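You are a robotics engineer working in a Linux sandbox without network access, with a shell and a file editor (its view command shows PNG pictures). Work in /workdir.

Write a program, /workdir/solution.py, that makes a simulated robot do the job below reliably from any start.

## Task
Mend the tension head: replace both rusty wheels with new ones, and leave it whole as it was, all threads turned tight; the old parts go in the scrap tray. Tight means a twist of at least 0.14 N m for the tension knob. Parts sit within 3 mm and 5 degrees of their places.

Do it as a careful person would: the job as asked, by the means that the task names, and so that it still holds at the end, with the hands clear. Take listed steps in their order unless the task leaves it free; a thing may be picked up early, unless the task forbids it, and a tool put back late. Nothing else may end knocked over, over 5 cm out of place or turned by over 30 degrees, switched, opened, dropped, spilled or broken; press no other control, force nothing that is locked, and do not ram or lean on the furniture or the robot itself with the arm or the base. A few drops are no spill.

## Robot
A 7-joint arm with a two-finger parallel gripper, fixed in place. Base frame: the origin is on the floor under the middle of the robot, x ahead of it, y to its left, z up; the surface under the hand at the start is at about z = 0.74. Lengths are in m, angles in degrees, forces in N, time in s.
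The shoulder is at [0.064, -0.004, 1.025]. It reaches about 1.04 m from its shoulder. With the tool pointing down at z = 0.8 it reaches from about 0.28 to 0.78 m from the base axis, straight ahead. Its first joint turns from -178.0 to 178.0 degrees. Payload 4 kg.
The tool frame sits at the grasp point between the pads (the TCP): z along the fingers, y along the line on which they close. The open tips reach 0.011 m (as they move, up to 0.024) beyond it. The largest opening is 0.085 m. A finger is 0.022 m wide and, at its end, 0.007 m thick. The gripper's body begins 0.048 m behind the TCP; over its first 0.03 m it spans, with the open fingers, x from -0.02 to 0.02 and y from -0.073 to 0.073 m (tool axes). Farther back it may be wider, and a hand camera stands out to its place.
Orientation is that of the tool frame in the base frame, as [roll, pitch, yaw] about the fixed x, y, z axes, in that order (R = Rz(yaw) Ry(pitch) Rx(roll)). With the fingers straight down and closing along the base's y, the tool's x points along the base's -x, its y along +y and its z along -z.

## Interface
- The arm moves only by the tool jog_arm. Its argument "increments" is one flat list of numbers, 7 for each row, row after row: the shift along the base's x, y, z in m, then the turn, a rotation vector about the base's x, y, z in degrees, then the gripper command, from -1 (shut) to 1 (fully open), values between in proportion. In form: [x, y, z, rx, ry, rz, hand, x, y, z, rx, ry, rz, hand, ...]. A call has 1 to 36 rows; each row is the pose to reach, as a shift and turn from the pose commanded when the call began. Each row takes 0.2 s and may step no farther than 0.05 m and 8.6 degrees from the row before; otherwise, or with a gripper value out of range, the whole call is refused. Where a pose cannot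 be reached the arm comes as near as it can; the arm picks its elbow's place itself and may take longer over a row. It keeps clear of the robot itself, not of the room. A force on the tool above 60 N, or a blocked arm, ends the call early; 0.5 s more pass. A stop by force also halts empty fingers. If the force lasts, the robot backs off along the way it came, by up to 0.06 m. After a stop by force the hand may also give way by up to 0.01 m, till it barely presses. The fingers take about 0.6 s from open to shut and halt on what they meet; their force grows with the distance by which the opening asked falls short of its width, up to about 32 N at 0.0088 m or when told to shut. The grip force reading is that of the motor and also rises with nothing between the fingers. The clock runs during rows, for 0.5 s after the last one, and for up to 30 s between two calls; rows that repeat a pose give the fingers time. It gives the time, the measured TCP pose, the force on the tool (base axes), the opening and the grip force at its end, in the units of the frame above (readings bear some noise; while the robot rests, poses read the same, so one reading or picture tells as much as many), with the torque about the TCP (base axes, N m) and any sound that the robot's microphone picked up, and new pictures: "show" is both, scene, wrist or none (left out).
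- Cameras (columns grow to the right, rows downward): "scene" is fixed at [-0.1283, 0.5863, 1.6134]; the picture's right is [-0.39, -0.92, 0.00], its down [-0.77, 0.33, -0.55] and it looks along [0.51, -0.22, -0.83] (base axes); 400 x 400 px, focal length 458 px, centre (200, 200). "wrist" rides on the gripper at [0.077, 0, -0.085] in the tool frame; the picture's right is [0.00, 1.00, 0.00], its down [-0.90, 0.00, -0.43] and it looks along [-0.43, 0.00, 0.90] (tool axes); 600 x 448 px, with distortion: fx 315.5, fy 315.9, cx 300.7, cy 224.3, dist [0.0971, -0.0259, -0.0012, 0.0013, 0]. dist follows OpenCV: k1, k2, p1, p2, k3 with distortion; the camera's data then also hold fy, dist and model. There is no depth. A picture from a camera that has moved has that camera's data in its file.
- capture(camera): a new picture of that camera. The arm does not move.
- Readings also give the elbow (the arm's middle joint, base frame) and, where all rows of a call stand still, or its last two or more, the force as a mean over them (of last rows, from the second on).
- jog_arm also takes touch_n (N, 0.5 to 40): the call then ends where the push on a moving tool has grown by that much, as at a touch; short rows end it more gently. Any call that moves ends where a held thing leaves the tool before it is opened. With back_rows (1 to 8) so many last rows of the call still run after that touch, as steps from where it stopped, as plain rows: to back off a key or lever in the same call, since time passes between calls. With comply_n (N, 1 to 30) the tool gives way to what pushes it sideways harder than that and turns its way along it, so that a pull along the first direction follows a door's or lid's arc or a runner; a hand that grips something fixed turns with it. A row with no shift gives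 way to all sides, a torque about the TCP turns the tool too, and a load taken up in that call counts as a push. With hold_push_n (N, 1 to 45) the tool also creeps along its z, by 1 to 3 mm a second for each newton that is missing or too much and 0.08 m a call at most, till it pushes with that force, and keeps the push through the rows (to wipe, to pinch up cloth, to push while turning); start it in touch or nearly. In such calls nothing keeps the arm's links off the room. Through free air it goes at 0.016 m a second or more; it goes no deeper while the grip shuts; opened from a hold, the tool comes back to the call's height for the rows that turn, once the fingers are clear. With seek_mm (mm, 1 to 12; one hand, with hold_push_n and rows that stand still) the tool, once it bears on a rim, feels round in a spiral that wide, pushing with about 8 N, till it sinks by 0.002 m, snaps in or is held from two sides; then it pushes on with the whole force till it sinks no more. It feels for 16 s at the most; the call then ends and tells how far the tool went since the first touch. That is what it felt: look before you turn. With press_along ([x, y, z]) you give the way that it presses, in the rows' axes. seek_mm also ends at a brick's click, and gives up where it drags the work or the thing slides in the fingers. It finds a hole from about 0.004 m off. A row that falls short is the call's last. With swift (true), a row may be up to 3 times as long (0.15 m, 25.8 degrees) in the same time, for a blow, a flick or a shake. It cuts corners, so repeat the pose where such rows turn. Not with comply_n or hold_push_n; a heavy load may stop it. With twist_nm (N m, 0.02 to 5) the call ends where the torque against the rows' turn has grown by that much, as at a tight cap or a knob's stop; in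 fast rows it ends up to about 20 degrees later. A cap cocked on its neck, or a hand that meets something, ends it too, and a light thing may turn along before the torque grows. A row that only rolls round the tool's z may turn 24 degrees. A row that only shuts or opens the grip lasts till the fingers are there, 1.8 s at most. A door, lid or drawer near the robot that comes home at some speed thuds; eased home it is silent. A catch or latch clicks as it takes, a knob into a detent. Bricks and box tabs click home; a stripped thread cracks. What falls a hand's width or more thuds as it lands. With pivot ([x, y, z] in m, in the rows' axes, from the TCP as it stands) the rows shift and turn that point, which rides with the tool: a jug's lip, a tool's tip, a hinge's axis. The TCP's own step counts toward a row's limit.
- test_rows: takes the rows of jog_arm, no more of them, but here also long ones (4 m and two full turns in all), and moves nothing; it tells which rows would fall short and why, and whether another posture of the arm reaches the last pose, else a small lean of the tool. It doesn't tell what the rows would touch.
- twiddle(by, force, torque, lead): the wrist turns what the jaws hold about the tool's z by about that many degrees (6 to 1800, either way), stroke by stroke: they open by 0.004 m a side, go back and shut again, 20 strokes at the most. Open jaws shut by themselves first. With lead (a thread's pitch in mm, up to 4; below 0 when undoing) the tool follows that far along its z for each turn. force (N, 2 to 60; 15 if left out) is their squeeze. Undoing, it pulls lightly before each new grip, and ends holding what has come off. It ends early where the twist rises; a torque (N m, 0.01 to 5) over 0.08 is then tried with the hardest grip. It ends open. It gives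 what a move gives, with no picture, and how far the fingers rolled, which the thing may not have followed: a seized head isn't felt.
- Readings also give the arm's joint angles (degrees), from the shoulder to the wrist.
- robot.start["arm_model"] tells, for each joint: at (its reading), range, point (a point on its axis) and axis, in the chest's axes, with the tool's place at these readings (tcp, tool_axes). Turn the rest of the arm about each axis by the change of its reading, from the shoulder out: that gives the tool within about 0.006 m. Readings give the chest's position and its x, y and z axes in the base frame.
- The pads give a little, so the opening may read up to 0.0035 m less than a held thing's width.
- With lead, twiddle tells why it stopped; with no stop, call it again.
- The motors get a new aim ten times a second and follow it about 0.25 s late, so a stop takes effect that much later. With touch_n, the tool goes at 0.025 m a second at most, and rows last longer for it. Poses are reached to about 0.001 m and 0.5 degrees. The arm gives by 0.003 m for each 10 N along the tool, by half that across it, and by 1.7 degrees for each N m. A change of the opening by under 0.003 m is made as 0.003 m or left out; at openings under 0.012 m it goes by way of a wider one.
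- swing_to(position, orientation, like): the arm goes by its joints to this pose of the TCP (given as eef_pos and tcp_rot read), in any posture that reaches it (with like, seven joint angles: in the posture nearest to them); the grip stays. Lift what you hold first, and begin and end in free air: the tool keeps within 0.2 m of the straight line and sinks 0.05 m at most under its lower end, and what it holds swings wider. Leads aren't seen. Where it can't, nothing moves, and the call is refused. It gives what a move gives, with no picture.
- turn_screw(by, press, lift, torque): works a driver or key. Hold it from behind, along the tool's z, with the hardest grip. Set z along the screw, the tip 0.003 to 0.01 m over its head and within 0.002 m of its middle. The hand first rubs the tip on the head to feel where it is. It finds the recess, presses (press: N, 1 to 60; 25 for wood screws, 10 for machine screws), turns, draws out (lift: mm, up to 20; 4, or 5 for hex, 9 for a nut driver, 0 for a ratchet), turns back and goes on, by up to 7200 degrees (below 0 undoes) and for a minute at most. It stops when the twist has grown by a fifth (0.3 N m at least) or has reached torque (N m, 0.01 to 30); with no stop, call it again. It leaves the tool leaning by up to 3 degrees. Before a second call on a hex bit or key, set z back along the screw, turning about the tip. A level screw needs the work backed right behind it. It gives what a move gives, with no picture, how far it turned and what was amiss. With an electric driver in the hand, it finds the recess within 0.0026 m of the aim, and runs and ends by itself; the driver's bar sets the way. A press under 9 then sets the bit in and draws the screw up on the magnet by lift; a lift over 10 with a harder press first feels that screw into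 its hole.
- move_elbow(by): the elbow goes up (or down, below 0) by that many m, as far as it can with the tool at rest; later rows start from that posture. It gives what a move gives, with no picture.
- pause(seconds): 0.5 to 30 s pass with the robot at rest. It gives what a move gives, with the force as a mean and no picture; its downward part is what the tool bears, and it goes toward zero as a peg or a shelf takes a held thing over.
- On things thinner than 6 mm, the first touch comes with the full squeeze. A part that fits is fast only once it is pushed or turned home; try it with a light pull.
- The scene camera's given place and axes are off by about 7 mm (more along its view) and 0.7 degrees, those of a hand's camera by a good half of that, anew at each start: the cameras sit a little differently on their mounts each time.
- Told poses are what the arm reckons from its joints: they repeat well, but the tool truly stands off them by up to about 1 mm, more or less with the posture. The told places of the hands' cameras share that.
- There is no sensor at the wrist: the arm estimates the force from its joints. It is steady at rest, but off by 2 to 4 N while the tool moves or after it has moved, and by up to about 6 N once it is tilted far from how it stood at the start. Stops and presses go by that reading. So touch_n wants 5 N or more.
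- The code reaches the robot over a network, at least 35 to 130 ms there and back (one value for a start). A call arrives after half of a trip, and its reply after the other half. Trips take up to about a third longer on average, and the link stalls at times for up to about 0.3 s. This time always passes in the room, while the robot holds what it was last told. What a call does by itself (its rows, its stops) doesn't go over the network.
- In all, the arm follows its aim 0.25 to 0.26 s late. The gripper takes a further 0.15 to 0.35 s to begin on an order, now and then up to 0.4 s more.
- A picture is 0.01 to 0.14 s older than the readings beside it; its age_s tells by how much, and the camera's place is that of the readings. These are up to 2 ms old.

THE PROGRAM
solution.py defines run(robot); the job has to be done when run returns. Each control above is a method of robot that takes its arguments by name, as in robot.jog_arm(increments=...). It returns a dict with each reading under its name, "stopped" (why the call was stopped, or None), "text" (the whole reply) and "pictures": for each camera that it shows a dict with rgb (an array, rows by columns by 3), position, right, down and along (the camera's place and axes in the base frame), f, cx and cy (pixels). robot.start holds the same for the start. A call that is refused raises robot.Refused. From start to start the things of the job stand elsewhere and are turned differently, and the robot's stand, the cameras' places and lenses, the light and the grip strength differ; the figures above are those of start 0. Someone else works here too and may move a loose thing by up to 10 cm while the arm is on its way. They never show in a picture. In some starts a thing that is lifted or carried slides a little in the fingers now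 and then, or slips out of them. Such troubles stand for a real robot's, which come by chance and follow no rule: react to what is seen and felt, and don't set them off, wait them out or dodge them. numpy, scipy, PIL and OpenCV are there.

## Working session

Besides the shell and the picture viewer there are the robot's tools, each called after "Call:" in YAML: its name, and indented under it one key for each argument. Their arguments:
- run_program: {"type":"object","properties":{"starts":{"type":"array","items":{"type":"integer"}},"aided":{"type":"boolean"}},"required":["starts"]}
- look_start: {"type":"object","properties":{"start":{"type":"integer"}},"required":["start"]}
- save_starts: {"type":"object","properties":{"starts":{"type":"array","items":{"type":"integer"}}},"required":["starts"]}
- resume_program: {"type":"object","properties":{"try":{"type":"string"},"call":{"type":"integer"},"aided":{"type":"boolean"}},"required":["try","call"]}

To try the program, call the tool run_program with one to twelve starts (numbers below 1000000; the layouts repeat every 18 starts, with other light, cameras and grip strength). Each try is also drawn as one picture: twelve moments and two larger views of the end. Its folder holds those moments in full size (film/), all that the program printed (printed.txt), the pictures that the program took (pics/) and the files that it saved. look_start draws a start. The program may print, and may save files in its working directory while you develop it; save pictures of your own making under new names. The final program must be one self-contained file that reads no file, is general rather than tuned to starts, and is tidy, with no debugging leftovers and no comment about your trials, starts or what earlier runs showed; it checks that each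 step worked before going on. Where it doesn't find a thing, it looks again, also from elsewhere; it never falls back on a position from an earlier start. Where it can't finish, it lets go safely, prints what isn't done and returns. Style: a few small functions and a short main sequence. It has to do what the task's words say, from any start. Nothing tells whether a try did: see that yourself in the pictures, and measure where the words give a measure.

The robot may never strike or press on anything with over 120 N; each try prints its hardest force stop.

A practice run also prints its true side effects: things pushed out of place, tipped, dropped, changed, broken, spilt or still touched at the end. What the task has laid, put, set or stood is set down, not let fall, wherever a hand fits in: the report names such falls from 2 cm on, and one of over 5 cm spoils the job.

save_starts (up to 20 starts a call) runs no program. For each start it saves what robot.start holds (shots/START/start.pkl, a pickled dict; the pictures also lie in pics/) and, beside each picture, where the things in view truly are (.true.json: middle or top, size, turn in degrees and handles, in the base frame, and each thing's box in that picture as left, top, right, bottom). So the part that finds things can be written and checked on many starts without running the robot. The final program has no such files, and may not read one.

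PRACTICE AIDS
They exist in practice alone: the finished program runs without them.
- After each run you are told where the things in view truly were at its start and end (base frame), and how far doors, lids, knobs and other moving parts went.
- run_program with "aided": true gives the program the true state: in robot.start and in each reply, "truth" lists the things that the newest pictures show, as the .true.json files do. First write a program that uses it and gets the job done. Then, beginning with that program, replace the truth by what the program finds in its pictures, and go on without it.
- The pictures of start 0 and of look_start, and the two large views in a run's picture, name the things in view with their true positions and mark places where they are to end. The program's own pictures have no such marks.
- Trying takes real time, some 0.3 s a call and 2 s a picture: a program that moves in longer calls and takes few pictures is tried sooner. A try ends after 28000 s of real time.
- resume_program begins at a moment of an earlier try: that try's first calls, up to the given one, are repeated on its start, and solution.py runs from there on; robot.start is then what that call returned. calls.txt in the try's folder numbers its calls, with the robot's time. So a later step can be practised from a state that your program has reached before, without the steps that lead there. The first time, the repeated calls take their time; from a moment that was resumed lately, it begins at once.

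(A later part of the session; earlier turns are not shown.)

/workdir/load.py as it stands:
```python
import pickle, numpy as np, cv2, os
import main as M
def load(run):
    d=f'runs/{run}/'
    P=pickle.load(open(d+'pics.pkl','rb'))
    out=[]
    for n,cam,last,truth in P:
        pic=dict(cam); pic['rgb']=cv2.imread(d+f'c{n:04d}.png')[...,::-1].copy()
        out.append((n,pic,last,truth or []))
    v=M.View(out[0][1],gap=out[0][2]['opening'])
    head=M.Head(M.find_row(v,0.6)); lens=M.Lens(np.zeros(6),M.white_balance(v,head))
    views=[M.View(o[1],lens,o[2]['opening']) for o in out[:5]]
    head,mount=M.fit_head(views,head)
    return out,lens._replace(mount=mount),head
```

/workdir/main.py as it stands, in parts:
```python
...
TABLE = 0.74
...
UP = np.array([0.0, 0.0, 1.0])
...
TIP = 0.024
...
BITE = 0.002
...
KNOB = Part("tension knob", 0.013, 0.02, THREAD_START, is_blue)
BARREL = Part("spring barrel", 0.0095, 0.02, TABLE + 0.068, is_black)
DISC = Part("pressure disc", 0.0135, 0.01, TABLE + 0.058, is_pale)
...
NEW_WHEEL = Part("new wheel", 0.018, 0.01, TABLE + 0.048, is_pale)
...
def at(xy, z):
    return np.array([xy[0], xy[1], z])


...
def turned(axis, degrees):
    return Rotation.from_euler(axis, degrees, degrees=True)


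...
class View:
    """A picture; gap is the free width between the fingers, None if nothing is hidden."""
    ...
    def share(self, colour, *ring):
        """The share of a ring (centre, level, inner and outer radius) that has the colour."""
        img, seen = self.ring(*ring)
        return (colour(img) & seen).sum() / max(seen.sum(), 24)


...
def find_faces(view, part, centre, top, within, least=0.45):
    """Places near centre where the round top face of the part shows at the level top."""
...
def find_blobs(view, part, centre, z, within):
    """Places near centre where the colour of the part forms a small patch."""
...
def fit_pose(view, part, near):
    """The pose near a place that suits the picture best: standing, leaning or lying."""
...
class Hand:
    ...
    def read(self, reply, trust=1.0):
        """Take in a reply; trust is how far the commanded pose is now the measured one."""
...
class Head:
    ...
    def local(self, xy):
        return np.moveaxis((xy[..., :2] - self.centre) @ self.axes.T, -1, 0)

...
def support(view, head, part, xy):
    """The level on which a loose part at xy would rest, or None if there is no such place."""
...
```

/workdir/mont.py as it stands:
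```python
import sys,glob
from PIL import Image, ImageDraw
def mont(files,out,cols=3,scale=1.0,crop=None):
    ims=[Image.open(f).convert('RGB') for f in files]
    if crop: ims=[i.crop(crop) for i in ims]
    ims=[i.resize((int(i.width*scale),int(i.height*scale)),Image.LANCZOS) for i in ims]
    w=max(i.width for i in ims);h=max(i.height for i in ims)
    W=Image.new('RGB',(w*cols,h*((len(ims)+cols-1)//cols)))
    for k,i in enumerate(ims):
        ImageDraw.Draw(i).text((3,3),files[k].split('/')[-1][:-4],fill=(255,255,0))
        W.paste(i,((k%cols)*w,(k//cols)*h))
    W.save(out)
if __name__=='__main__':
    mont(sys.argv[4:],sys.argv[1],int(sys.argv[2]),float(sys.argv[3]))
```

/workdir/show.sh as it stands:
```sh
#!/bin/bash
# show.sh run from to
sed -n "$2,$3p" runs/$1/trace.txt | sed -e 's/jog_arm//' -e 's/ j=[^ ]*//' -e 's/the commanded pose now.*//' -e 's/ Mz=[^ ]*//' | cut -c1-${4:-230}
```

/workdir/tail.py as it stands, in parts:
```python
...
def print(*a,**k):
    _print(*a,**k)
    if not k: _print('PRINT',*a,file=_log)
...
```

```bash
cd /workdir && n=$(grep -n "^PRINT DROP pressure" runs/018_start0/trace.txt | head -1 | cut -d: -f1); sed -n "$n,\$p" runs/018_start0/trace.txt | grep -E "^(< spot_parts|> close_on|< close_on|PRINT)|capture|touch_n': [68]" | sed -e 's/jog_arm//' -e 's/ F=.*w=/ w=/' -e 's/ j=[^ ]*//' -e 's/stopped in row.*/STOP/' | cut -c1-170 | head -40; echo; n=$(grep -n "^PRINT DROP pressure" runs/018_start5/trace.txt | tail -1 | cut -d: -f1); sed -n "$n,\$p" runs/018_start5/trace.txt | grep -E "^(< spot_parts|> close_on|< close_on|PRINT)|capture" | cut -c1-170 | head -30
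```

```text
PRINT DROP pressure disc call 154
PRINT the pressure disc slipped out; trying again
   #160 capture pressure disc[0.364, 0.358, 0.753]y10.0t90
< spot_parts ()
   #165 capture
< spot_parts (<0.38 [0.2332, 0.6312, 0.744] t90 h48>)
   #172 capture
< spot_parts ()
   #177 capture
< spot_parts (<0.58 [0.3641, 0.3584, 0.74] t90 h102>)
   #181 capture
< spot_parts (<0.71 [0.363, 0.3583, 0.74] t90 h102>)
   #184 capture
< spot_parts (<0.51 [0.3637, 0.3589, 0.74] t90 h96>)
> close_on pressure disc <0.51 [0.3637, 0.3589, 0.74] t90 h96> 96
   #187 {'touch_n': 8} t=535.2 p=[0.3622, 0.3594, 0.8148] r=[179.5, -0.1, 96.2] w=0.0405 STOP
< close_on RAISED Missed('the fingers did not get down round the pressure disc')
PRINT the fingers did not get down round the pressure disc; looking again
   #196 capture
< spot_parts (<0.73 [0.3633, 0.3587, 0.74] t90 h102>)
> close_on pressure disc <0.73 [0.3633, 0.3587, 0.74] t90 h102> 192
   #199 {'touch_n': 8} t=553.7 p=[0.364, 0.3584, 0.7999] r=[-179.9, 0.3, -168.2] w=0.0237
   #200 {'touch_n': 6} t=554.9 p=[0.3636, 0.3592, 0.8] r=[180.0, 0.2, -168.1] w=0.024 STOP
< close_on RAISED Missed('the fingers did not get down round the pressure disc')
PRINT the fingers did not get down round the pressure disc; looking again
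   #209 capture
< spot_parts ()
   #213 capture
< spot_parts (<0.39 [0.4649, 0.2944, 0.774] t90 h48>)
   #221 capture
< spot_parts ()
   #225 capture
< spot_parts ()
   #227 capture
< spot_parts (<0.52 [0.3638, 0.3568, 0.74] t90 h96>)
   #233 capture
< spot_parts (<0.72 [0.3633, 0.3586, 0.74] t90 h102>)
   #236 capture
< spot_parts (<0.48 [0.3635, 0.3593, 0.74] t90 h96>)
> close_on pressure disc <0.48 [0.3635, 0.3593, 0.74] t90 h96> 96

PRINT DROP pressure disc call 200
PRINT the pressure disc slipped out; trying again
   #206 capture pressure disc[0.398, 0.375, 0.753]y-55.0t90
< spot_parts (<0.60 [0.3975, 0.3744, 0.74] t90 h36>)
   #209 capture
< spot_parts ()
   #214 capture
< spot_parts (<0.39 [0.3995, 0.3757, 0.74] t90 h36>,<0.39 [0.5699, 0.3327, 0.774] t90 h48>)
   #222 capture
< spot_parts ()
   #227 capture
< spot_parts (<0.69 [0.3977, 0.3743, 0.74] t90 h36>)
   #230 capture
< spot_parts ()
   #235 capture
< spot_parts (<0.53 [0.3992, 0.3749, 0.74] t90 h36>)
   #239 capture
< spot_parts (<0.67 [0.3975, 0.374, 0.74] t90 h36>)
   #242 capture
< spot_parts ()
   #247 capture
< spot_parts (<0.39 [0.399, 0.3758, 0.74] t90 h36>,<0.38 [0.5703, 0.3318, 0.774] t90 h48>)
   #251 capture
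< spot_parts (<0.74 [0.3981, 0.3743, 0.74] t90 h36>)
   #255 capture
< spot_parts ()
   #261 capture
< spot_parts ()
   #265 capture
< spot_parts ()
```

```bash
cd /workdir && python3 mont.py m.png 3 0.75 runs/018_start0/c0160.png runs/018_start0/c0181.png runs/018_start0/c0184.png runs/018_start5/c0206.png runs/018_start5/c0209.png runs/018_start5/c0227.png; python3 - <<'E'
from main import *
from load import load
for run,c,ns in (('018_start0',(0.364,0.358),(160,181,184)),('018_start5',(0.398,0.375),(206,209,227))):
    out,lens,head=load(run); c=np.array(c); print(head.local(c))
    for n,pic,last,truth in out:
        if n in ns:
            v=View(pic,lens,last['opening'])
            print(n,last,[ (x.round(3),support(v,head,DISC,x)) for x in find_blobs(v,DISC,c,0.748,0.03)],fit_pose(v,DISC,at(c,TABLE)))
E
```

```text
[ 0.00506507 -0.06003144]
160 {'eef_pos': [0.2889, 0.3922, 0.8241], 'tcp_rot': [179.9, 0.0, -165.3], 'opening': 0.042} [] Pose(fit=np.float32(2.5693717e-07), place=array([0.367 , 0.3755, 0.74  ]), tilt=0, turn=0)
181 {'eef_pos': [0.3653, 0.3585, 0.8839], 'tcp_rot': [179.7, -0.1, -150.5], 'opening': 0.0408} [(array([0.362, 0.359]), 0.74)] Pose(fit=np.float32(0.7349675), place=array([0.363 , 0.3585, 0.74  ]), tilt=90, turn=102)
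184 {'eef_pos': [0.3632, 0.3585, 0.8837], 'tcp_rot': [-179.6, -0.1, 102.0], 'opening': 0.0408} [(array([0.362, 0.354]), 0.74)] Pose(fit=np.float32(0.5321085), place=array([0.3635, 0.359 , 0.74  ]), tilt=90, turn=96)
[-0.03421733 -0.12292584]
206 {'eef_pos': [0.4013, 0.39, 0.8243], 'tcp_rot': [-180.0, 0.2, 150.1], 'opening': 0.042} [(array([0.402, 0.372]), 0.74)] Pose(fit=np.float32(0.6231603), place=array([0.398 , 0.3745, 0.74  ]), tilt=90, turn=36)
209 {'eef_pos': [0.398, 0.3736, 0.824], 'tcp_rot': [-179.9, 0.1, 35.9], 'opening': 0.042} [(array([0.391, 0.371]), 0.74)] Pose(fit=np.float32(0.46837616), place=array([0.398, 0.375, 0.74 ]), tilt=90, turn=36)
227 {'eef_pos': [0.3998, 0.3751, 0.8237], 'tcp_rot': [-180.0, 0.1, 135.1], 'opening': 0.0408} [(array([0.402, 0.371]), 0.74)] Pose(fit=np.float32(0.7041773), place=array([0.398 , 0.3745, 0.74  ]), tilt=90, turn=36)
```

View /workdir/m.png

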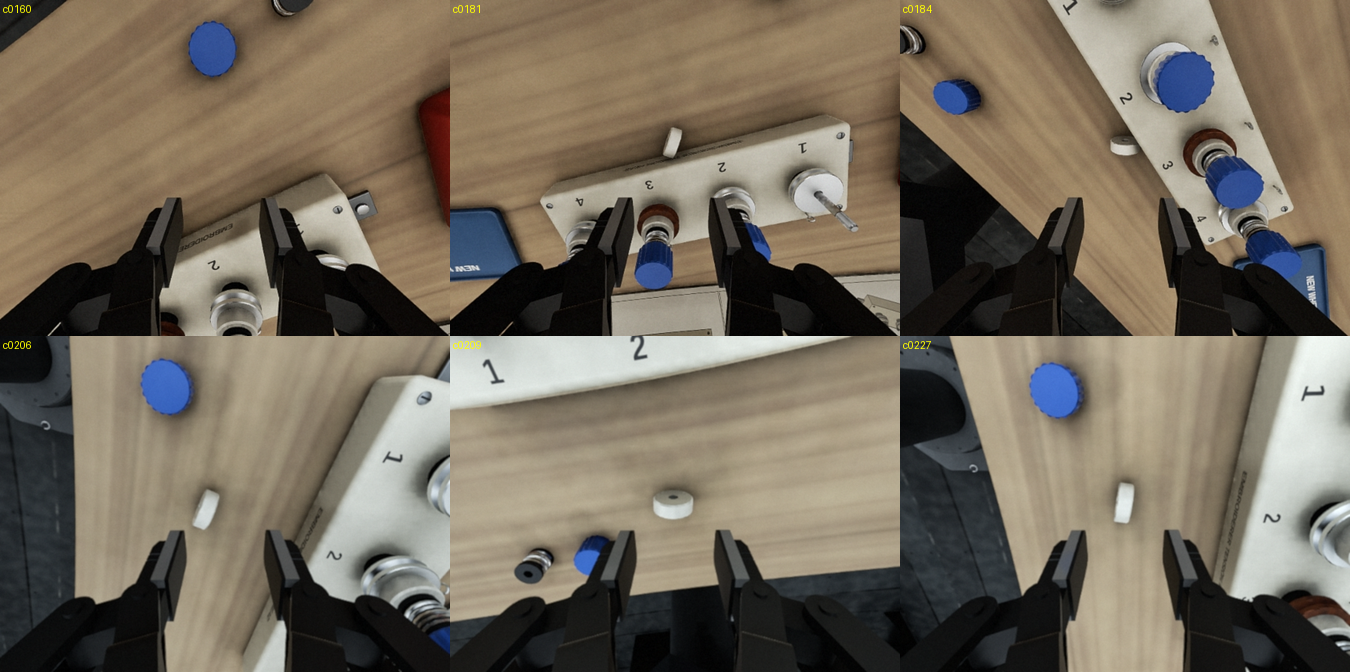

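```bash
cd /workdir && n=$(grep -n "^PRINT the fingers did not get down round the new" runs/018_start1/trace.txt | head -1 | cut -d: -f1); ./show.sh 018_start1 $((n-11)) $((n+1)) 200; sed -n "$((n-12)),${n}p" runs/018_start1/trace.txt | grep -o "#[0-9]* capture"; python3 - <<'E'
from main import *
from load import load
import glob,re
S=[]
for run in sorted(glob.glob('runs/01[78]_*')):
    out,lens,head=load(run[5:]); L=open(run+'/trace.txt').read().split('\n'); part=None
    P={p.name:p for p in (KNOB,BARREL,DISC,NEW_WHEEL)}
    for i,l in enumerate(L):
        m=re.match(r'> put_on ([a-z ]+) \[',l)
        if m: part=P[m[1]]
        if l.startswith('< holds_true'):
            n=int(re.search(r'#(\d+)',L[i-1])[1]); _,pic,last,_=[o for o in out if o[0]==n][0]
            face=np.array(last['eef_pos'])+turned('xyz',last['tcp_rot']).apply(UP)*(TIP-part.height+BITE)
            v=View(pic,lens)
            if 'False' in l:
                print(run,n,part.name,L[i-1][:90],[ (p-face[:2]).round(4) for p in find_faces(v,part._replace(colour=lambda im:im[...,0]>-1) if part is NEW_WHEEL else part,face,face[2],0.008,0.2)],v.share(part.colour,face,face[2],0.005,part.radius-0.002))
                S.append(pic['rgb'][224:,150:450,::-1])
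cv2.imwrite('m.png',np.hstack(S))
E
```

```text
   #430  t=1336.6 p=[0.5492, 0.3185, 0.827] r=[-180.0, 0.2, 135.1] F=[1.3, 0.9, 0.6] w=0.05
   #431 capture
> spot_parts new wheel [0.5496, 0.3193, 0.744] 0.1 0.44
< spot_parts (<0.75 [0.5489, 0.3196, 0.744] t0 h0>)
< hover_over <0.75 [0.5489, 0.3196, 0.744] t0 h0>
   #432  t=1338.5 p=[0.5491, 0.3185, 0.8272] r=[-180.0, 0.2, 135.1] F=[1.4, 1.0, 0.5] w=0.0504
> close_on new wheel <0.75 [0.5489, 0.3196, 0.744] t0 h0> 135.2036
   #433  t=1339.2 p=[0.5491, 0.3185, 0.8272] r=[-180.0, 0.2, 135.1] F=[1.3, 1.0, 0.5] w=0.0504
   #434 {'touch_n': 8} t=1341.5 p=[0.5486, 0.3198, 0.7858] r=[179.9, -0.2, 135.2] F=[2.2, 0.7, 0.7] w=0.05
   #435 {'touch_n': 6} t=1343.8 p=[0.5489, 0.3195, 0.7747] r=[179.8, -0.2, 135.2] F=[2.1, 0.0, 1.3] w=0.0504 stopped in row 7: the force on the tool changed by as much as was asked; 
< close_on RAISED Missed('the fingers did not get down round the new wheel')
PRINT the fingers did not get down round the new wheel; looking again
   #436  t=1344.9 p=[0.5488, 0.3195, 0.8275] r=[-179.9, 0.0, 135.2] F=[1.3, 0.6, -0.2] w=0.05
#431 capture
runs/017_start9 324 new wheel    #324 capture tension wheel[0.392, 0.485, 0.866]y63.0t0 [array([ 0.0038, -0.0028]), array([-0.001,  0.002])] 0.9739583333333334
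runs/018_start5 196 pressure disc    #196 capture pressure disc[0.437, 0.508, 0.864]y-120.0t0 [array([ 0.0019, -0.003 ]), array([-0.0001,  0.0031])] 1.0
```

View /workdir/m.png

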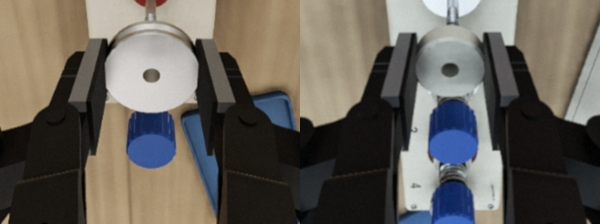

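```bash
cd /workdir; cat build.sh; cat inj.py; cat tail.py; cat src/a_pictures.py
```

```text
#!/bin/bash
cat src/a_pictures.py src/b_hand.py src/c_bench.py src/d_job.py > main.py
cat main.py "$@" > solution.py
python3 -c "import ast;ast.parse(open('solution.py').read())"; wc -l main.py
INJECT=0.15; MAXDROPS=8


# ======== development only
import pickle as _pk, traceback as _tb
_log=open('trace.txt','w',buffering=1)
def _w(*a): print(*a,file=_log)
def _f(v):
    if isinstance(v,np.ndarray): return str(np.round(v,4).tolist())
    if isinstance(v,(float,np.floating)): return str(round(float(v),4))
    if isinstance(v,Part): return v.name
    if isinstance(v,Pose): return f'<{v.fit:.2f} {_f(v.place)} t{v.tilt} h{v.turn}>'
    if isinstance(v,(list,tuple)): return '('+','.join(_f(x) for x in v)+')'
    if isinstance(v,(Hand,Head,View,Rotation)) or callable(v): return '.'
    return str(v)
class _Proxy:
    def __init__(s,r): s._r=r; s.start=r.start; s.Refused=r.Refused; s.n=0; s.known=set(); s.pics=[]; s.drops=0; s.rng=np.random.default_rng(int(r.start['pictures']['wrist']['rgb'].sum()))
    def __getattr__(s,name):
        fn=getattr(s._r,name)
        def call(**k):
            if name=='jog_arm' and INJECT and _hands[0].load and 'seek_mm' not in k and s.drops<MAXDROPS:
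                rows=np.reshape(k['increments'],(-1,7)); h=_hands[0]
                if len(rows)>2 and s.rng.random()<INJECT*(1 if h.tip[2]>0.8 else 0.3):
                    cut=s.rng.integers(len(rows)-1); rows=rows[:cut+4].copy(); rows[cut:,6]=2*(h.width+0.012)/FULL_OPEN-1
                    s.drops+=1; print('DROP',h.load.name,'call',s.n+1)
                    o=fn(**{**k,'increments':rows.ravel().tolist()}); s.n+=1
                    o=fn(increments=[0,0,0,0,0,0,rows[-1,6]]*2+[0,0,0,0,0,0,-1]*5,show='none'); o=dict(o,stopped='the held thing left the tool')
                else: o=fn(**k)
            else: o=fn(**k)
            s.n+=1
            kk={a:b for a,b in k.items() if a not in('increments','show')}
            if name=='capture':
                new=[]
                for t in o.get('truth') or []:
                    key=(t['name'],tuple(t.get('centre',t.get('top'))),t.get('tilt'))
                    if key not in s.known: s.known.add(key); new.append(f"{key[0]}{list(key[1])}y{t.get('yaw')}t{key[2]}")
                p=o['pictures'][k['camera']]; cv2.imwrite(f'c{s.n:04d}.png',p['rgb'][...,::-1])
                s.pics.append((s.n,{a:b for a,b in p.items() if a!='rgb'},s.last,o.get('truth'))); _pk.dump(s.pics,open('pics.pkl','wb'))
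                _w(f'   #{s.n} capture',*new)
            else:
                s.last={a:o[a] for a in('eef_pos','tcp_rot','opening')}
                extra=[l for l in o['text'].split('\n') if not l.startswith(('t:','eef_pos','tcp_rot','wrist_force','moment','opening','finger_force','joint','elbow','chest','mean f'))]
                _w(f"   #{s.n} {name}{kk or ''} t={o['t']} p={o['eef_pos']} r={o['tcp_rot']} F={o['wrist_force']} Mz={o['moment'][2]} w={o['opening']} j={o['joint angles'][3]},{o['joint angles'][6]}",*[e[:150] for e in extra])
            return o
        return call
def _wrap(owner,name):
    fn=owner[name] if isinstance(owner,dict) else getattr(owner,name)
    def g(*a,**k):
        _w('>',name,*[_f(x) for x in a if _f(x)!='.'])
        try: r=fn(*a,**k)
        except Exception as e: _w('<',name,'RAISED',repr(e)); raise
        _w('<',name,_f(r)); return r
    if isinstance(owner,dict): owner[name]=g
    else: setattr(owner,name,g)
for _n in 'fit_head measure_head hover_over grasp_loose pick_up set_down park scrap_place scrap_wheel unscrew grip_on_post slide_on screw_down knob_is_down fasten take_off put_on mend close_on spot_parts centre_of_post withdraw'.split():
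    if _n in globals(): _wrap(globals(),_n)
_wrap(Hand,'holds_true')
INJECT=0; MAXDROPS=6; _hands=[]
_init=Hand.__init__
def _init2(s,r): _hands.append(s); _init(s,r)
Hand.__init__=_init2
_run=run; _print=print
def print(*a,**k):
    _print(*a,**k)
    if not k: _print('PRINT',*a,file=_log)
def run(robot):
    _run(_Proxy(robot))
"""Mend the tension head: swap its two rusty wheels for new ones."""
from collections import namedtuple

import cv2
import numpy as np
from scipy import ndimage
from scipy.linalg import null_space
from scipy.optimize import least_squares
from scipy.spatial.transform import Rotation

# Heights in the base frame and sizes of the tension head (m).
TABLE = 0.74
TRAY_FLOOR = TABLE + 0.004
TRAY_RIM = TABLE + 0.027
PLATE = TABLE + 0.034
POST_TIP = TABLE + 0.1015
THREAD_START = TABLE + 0.094
KNOB_TOP = TABLE + 0.108
PLATE_HALF = np.array([0.14, 0.044])
POSTS = (np.arange(4) - 1.5) * 0.068
LUG = 0.153
BORE = 0.0032
LEAD_MM = 1.0
TWIST = 0.3

# Fingertip heights for travelling; the lane and the parking row in front of the head.
LOW = TABLE + 0.04
CLEAR = KNOB_TOP + 0.012
SURVEY = TABLE + 0.32
LANE = -0.11
PARKING = -0.15

# The arm and its hand.
UP = np.array([0.0, 0.0, 1.0])
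SHOULDER = np.array([0.06, 0.0, 1.025])
REACH = 0.73
TIP = 0.024
WRIST_TO_TIP = 0.334
FULL_OPEN = 0.085
BITE = 0.002

# Pictures are balanced so that the table has this colour.
WOOD = np.array([163.0, 145.0, 117.0])


# ---------------------------------------------------------------- colours and parts

def channels(img):
    return np.moveaxis(img + 4.0, -1, 0)


def is_blue(img):
    r, g, b = channels(img)
    return (b > 1.35 * g) & (b > 1.7 * r)


def is_bluish(img):
    r, g, b = channels(img)
    return b > 1.35 * r


def is_red(img):
    r, g, b = channels(img)
    return (r > 1.7 * g) & (g - b < 0.18 * (r - b)) & (r > 60)


def is_rusty(img):
    r, g, b = channels(img)
    return (r > 1.4 * g) & (g - b > 0.19 * (r - b)) & (g - b < 0.45 * (r - b))


def is_pale(img):
    r, g, b = channels(img)
    return (r < 1.25 * b) & (b < 1.3 * r) & (g > 55)


def is_black(img):
    r, g, b = channels(img)
    return (r < 1.25 * b + 12) & (b < 1.4 * r) & (g < 95)


def is_wood(img):
    light = img.sum(-1, keepdims=True) + 1
    return (np.linalg.norm(img / light - WOOD / WOOD.sum(), axis=-1) < 0.035) & (light[..., 0] > 0.45 * WOOD.sum())


Part = namedtuple("Part", "name radius height seat colour")
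KNOB = Part("tension knob", 0.013, 0.02, THREAD_START, is_blue)
BARREL = Part("spring barrel", 0.0095, 0.02, TABLE + 0.068, is_black)
DISC = Part("pressure disc", 0.0135, 0.01, TABLE + 0.058, is_pale)
OLD_WHEEL = Part("rusty wheel", 0.018, 0.01, TABLE + 0.048, is_rusty)
NEW_WHEEL = Part("new wheel", 0.018, 0.01, TABLE + 0.048, is_pale)

# A loose part: place is (x, y, the level it rests on); its axis is tilted toward the heading turn.
Pose = namedtuple("Pose", "fit place tilt turn")
Lens = namedtuple("Lens", "mount gains")


class Trouble(Exception):
    """A step has not worked."""


class Missed(Trouble):
    """The hand did not get hold of the part."""


class Slipped(Trouble):
    """The part has left the fingers."""


def at(xy, z):
    return np.array([xy[0], xy[1], z])


def apart(a, b):
    return np.linalg.norm(a[..., :2] - b[..., :2], axis=-1)


def heading(v):
    return np.degrees(np.arctan2(v[1], v[0]))


def wrap(angle):
    return (angle + 180) % 360 - 180


def turned(axis, degrees):
    return Rotation.from_euler(axis, degrees, degrees=True)


def circle(count):
    angle = np.linspace(0, 2 * np.pi, count, endpoint=False)
    return np.column_stack([np.cos(angle), np.sin(angle)])


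def middle_height(part, tilt):
    tilt = np.radians(tilt)
    return part.radius * abs(np.sin(tilt)) + part.height / 2 * abs(np.cos(tilt))


# ---------------------------------------------------------------- pictures

def project(pic, mount, points):
    """Pixel columns and rows of points; mount corrects the camera's place and axes."""
    axes = np.column_stack([pic["right"], pic["down"], pic["along"]])
    eye = pic["position"] + axes @ mount[:3]
    local = (points - eye) @ axes @ Rotation.from_rotvec(mount[3:]).as_matrix()
    x, y = np.moveaxis(local[..., :2] / np.maximum(local[..., 2:], 1e-3), -1, 0)
    k1, k2, p1, p2, k3 = pic.get("dist", np.zeros(5))
    r2 = np.minimum(x * x + y * y, 2.0)
    k = 1 + r2 * (k1 + r2 * (k2 + r2 * k3))
    col = pic["cx"] + pic["f"] * (x * k + 2 * p1 * x * y + p2 * (r2 + 2 * x * x))
    row = pic["cy"] + pic.get("fy", pic["f"]) * (y * k + p1 * (r2 + 2 * y * y) + 2 * p2 * x * y)
    return col, row


class View:
    """A picture; gap is the free width between the fingers, None if nothing is hidden."""

    def __init__(self, pic, lens=Lens(np.zeros(6), np.ones(3)), gap=None):
        self.pic, self.mount, self.gap, self.eye = pic, lens.mount, gap, np.array(pic["position"])
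        glare = pic["rgb"].min(2, keepdims=True) > 230
        self.rgb = np.float32(np.where(glare, 245 * lens.gains[1], pic["rgb"] * lens.gains))
        self.step = 0.0005 if self.eye[2] < TABLE + 0.35 else 0.001

    def sample(self, xy, z):
        """The colours at a grid of points of the level z, and which of them are in sight."""
        col, row = project(self.pic, self.mount, np.dstack([xy, np.full(xy.shape[:2], z)]))
        height, width = self.rgb.shape[:2]
        seen = (col > 2) & (col < width - 3) & (row > 2) & (row < height - 3)
        if self.gap is not None:
            between = (row < 380) & (abs(col - self.pic["cx"]) < self.gap * 1100 - 8)
            seen &= between | (row < (250 if self.gap else 225))
        img = cv2.remap(self.rgb, np.float32(col), np.float32(row), cv2.INTER_LINEAR, None, cv2.BORDER_REPLICATE)
        return img, seen

    def ring(self, centre, z, inner, outer):
        return self.sample(centre[:2] + np.linspace(inner, outer, 4)[:, None, None] * circle(48), z)

    def share(self, colour, *ring):
        """The share of a ring (centre, level, inner and outer radius) that has the colour."""
        img, seen = self.ring(*ring)
        return (colour(img) & seen).sum() / max(seen.sum(), 24)


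def grid(centre, half, step):
    ticks = np.arange(-round(half / step), round(half / step) + 1) * step
    return np.dstack(np.meshgrid(centre[0] + ticks, centre[1] + ticks))


def kernel_polar(radius):
    x, y = np.moveaxis(grid([0, 0], int(radius) + 4, 1), -1, 0)
    return np.hypot(x, y), np.arctan2(y, x)


def weighted(field, kernel):
    return cv2.filter2D(np.float32(field), -1, np.float32(kernel))


def disc_mean(field, radius):
    inside = kernel_polar(radius)[0] <= radius
    return weighted(field, inside / inside.sum())


def edges(img):
    """Edges as complex numbers: twice their direction, and their strength up to 1."""
    light = cv2.GaussianBlur(np.log(img + 20), (0, 0), 0.8)
    slope = cv2.Sobel(light, -1, 1, 0, scale=1 / 8) + 1j * cv2.Sobel(light, -1, 0, 1, scale=1 / 8)
    return (slope ** 2).sum(2) / ((abs(slope) ** 2).sum(2) + 0.05 ** 2)


def agreement(field, pattern):
    """How well the edges round each pixel follow those of a pattern, up to 1."""
    return (weighted(field.real, pattern.real) + weighted(field.imag, pattern.imag)) / abs(pattern).sum()


def roundness(field, radius):
    r, angle = kernel_polar(radius)
    return agreement(field, np.exp(2j * angle - 0.5 * (r - radius) ** 2))


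def peaks(score, xy, least):
    """The places of the local maxima over least, the best first."""
    tops = (score == ndimage.maximum_filter(score, 9)) & (score > least)
    step, found = xy[0, 1, 0] - xy[0, 0, 0], []
    for i, j in sorted(np.argwhere(tops[1:-1, 1:-1]) + 1, key=lambda top: -score[tuple(top)]):
        shift = [(a - c) / min(2 * (a - 2 * b + c), -1e-9)
                 for a, b, c in (score[i, j - 1:j + 2], score[i - 1:i + 2, j])]
        found.append(xy[i, j] + step * np.array(shift))
    return found


def find_faces(view, part, centre, top, within, least=0.45):
    """Places near centre where the round top face of the part shows at the level top."""
    xy = grid(centre, within + part.radius + 6 * view.step, view.step)
    img, seen = view.sample(xy, top)
    field = edges(img) * seen
    score = roundness(field, part.radius / view.step)
    if part not in (KNOB, BARREL):
        score = (2 * score + roundness(field, BORE / view.step)) / 3
    return [place for place in peaks(score, xy, least) if apart(place, centre) <= within
            and view.share(part.colour, place, top, 0.005, part.radius - 0.002) > 0.6]


def find_blobs(view, part, centre, z, within):
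    """Places near centre where the colour of the part forms a small patch."""
    step = 0.002
    xy = grid(centre, within + 0.03, step)
    img, seen = view.sample(xy, z)
    colour = part.colour(img) & seen
    score = ndimage.gaussian_filter(disc_mean(colour, 0.01 / step) - disc_mean(colour, 0.03 / step), 2)
    return [place for place in peaks(score, xy, 0.08) if apart(place, centre) <= within]


def sketch(part, axis, sight, step):
    """The part as it shows from sight, on the level of its middle; red marks where its colour shows."""
    half = round(1.4 * np.hypot(part.radius, part.height / 2) / step) + 4
    canvas = np.zeros((2 * half + 1, 2 * half + 1, 3), np.uint8)
    ring = circle(32) @ null_space([axis]).T
    end = np.copysign(part.height / 2, axis @ sight) * axis
    dark, light, other, r = (255, 0, 0), (255, 255, 0), (0, 0, 255), part.radius
    solids = [(r, -1, 1, dark), (r, 1, 1, light), (BORE, 1, 1, light if part is KNOB else other)]
    if part is BARREL:
        solids = [(r, -1, -0.7, dark), (0.9 * r, -0.7, 0.7, (0, 0, 0)), (r, 0.7, 1, dark)]
    for radius, a, b, shade in solids:
        points = np.vstack([radius * ring + a * end, radius * ring + b * end])
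        flat = sight[:2] + (points[:, :2] - sight[:2]) * sight[2] / (sight[2] - points[:, 2:])
        cv2.fillConvexPoly(canvas, cv2.convexHull(np.int32((flat / step + half) * 16)), shade, cv2.LINE_8, 4)
    return np.float32(canvas)


def fit_pose(view, part, near):
    """The pose near a place that suits the picture best: standing, leaning or lying."""
    poses = []
    for tilt, turns, doubt in ((0, [0], 0), (50, range(0, 360, 20), 0.1), (90, range(0, 180, 6), 0.02)):
        z = near[2] + middle_height(part, tilt)
        xy = grid(near, 1.4 * np.hypot(part.radius, part.height / 2) + 0.02, view.step)
        img, seen = view.sample(xy, z)
        field, colour, close = edges(img) * seen, part.colour(img) & seen, apart(xy, near) < 0.018
        for turn in turns:
            drawing = sketch(part, turned("yz", [tilt, turn]).apply(UP), view.eye - at(near, z), view.step)
            cover = weighted(colour, drawing[..., 0] / drawing[..., 0].sum())
            score = agreement(field, edges(drawing)) * np.minimum(cover / 0.8, 1) * close
            best = np.unravel_index(score.argmax(), score.shape)
            poses.append(Pose(score[best] - doubt, at(xy[best], near[2]), tilt, turn))
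    return max(poses, key=lambda pose: pose.fit)


def refine(view, part, pose):
    """Centre a standing part on its top face, and tell by its dark bore a knob on its head."""
    if pose.tilt:
        return pose
    top = pose.place[2] + part.height
    xy = (find_faces(view, part, pose.place, top, 0.004, least=0.3) + [pose.place])[0]
    middle, face = (view.ring(xy, top, *radii)[0].mean() for radii in ((0, 0.002), (0.006, 0.009)))
    return Pose(pose.fit, at(xy, pose.place[2]), 180 if part is KNOB and middle < 0.7 * face else 0, 0)


def find_row(view, least):
    """Rough places of four blue knobs in a row, or None."""
    step, pitch = 0.002, POSTS[1] - POSTS[0]
    xy = grid(SHOULDER, 0.9, step)
    img, seen = view.sample(xy, KNOB_TOP - 0.006)
    r, g, b = channels(img)
    blue = np.clip(((b - np.maximum(g, r)) / (b + g + 22) - 0.12) / 0.07, 0, 1) * seen
    score = disc_mean(blue, 0.012 / step) - disc_mean(blue, 0.034 / step)
    spots = peaks(score, xy, 0.35)[:30]
    best, best_row = least, None
    for i, a in enumerate(spots):
        for c in spots[:i]:
            span = apart(c, a)
            gaps = round(span / pitch)
            if not 1 <= gaps <= 3 or abs(span - gaps * pitch) > 0.008:
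                continue
            for first in range(4 - gaps):
                row = (a + c) / 2 + np.outer(np.arange(4) - first - gaps / 2, (c - a) / span * pitch)
                fit = ndimage.map_coordinates(score, ((row - xy[0, 0]) / step).T[::-1], order=1).mean()
                if fit > best:
                    best, best_row = fit, row
    return best_row


def free_place(view, floor, levels, room, wanted, allowed=lambda xy: True):
    """The point nearest to wanted with nothing but floor within room of it, or None."""
    step = 0.002
    xy = grid(wanted, 0.25, step)
    free = np.ones(xy.shape[:2], bool)
    for level in levels:
        img, seen = view.sample(xy, level)
        free &= seen & ~ndimage.binary_opening(~floor(cv2.blur(img, (2, 2))))
    good = ndimage.distance_transform_edt(np.pad(free, 1))[1:-1, 1:-1] * step >= room
    return min(xy[good & allowed(xy)], key=lambda place: apart(place, wanted), default=None)


def is_scrap_floor(img):
    """The scrap tray with its lettering, but without what lies in it."""
    red = ndimage.binary_opening(is_red(img), iterations=2)
    return ndimage.binary_closing(red, iterations=6) & ~(is_rusty(img) & ~red)
```

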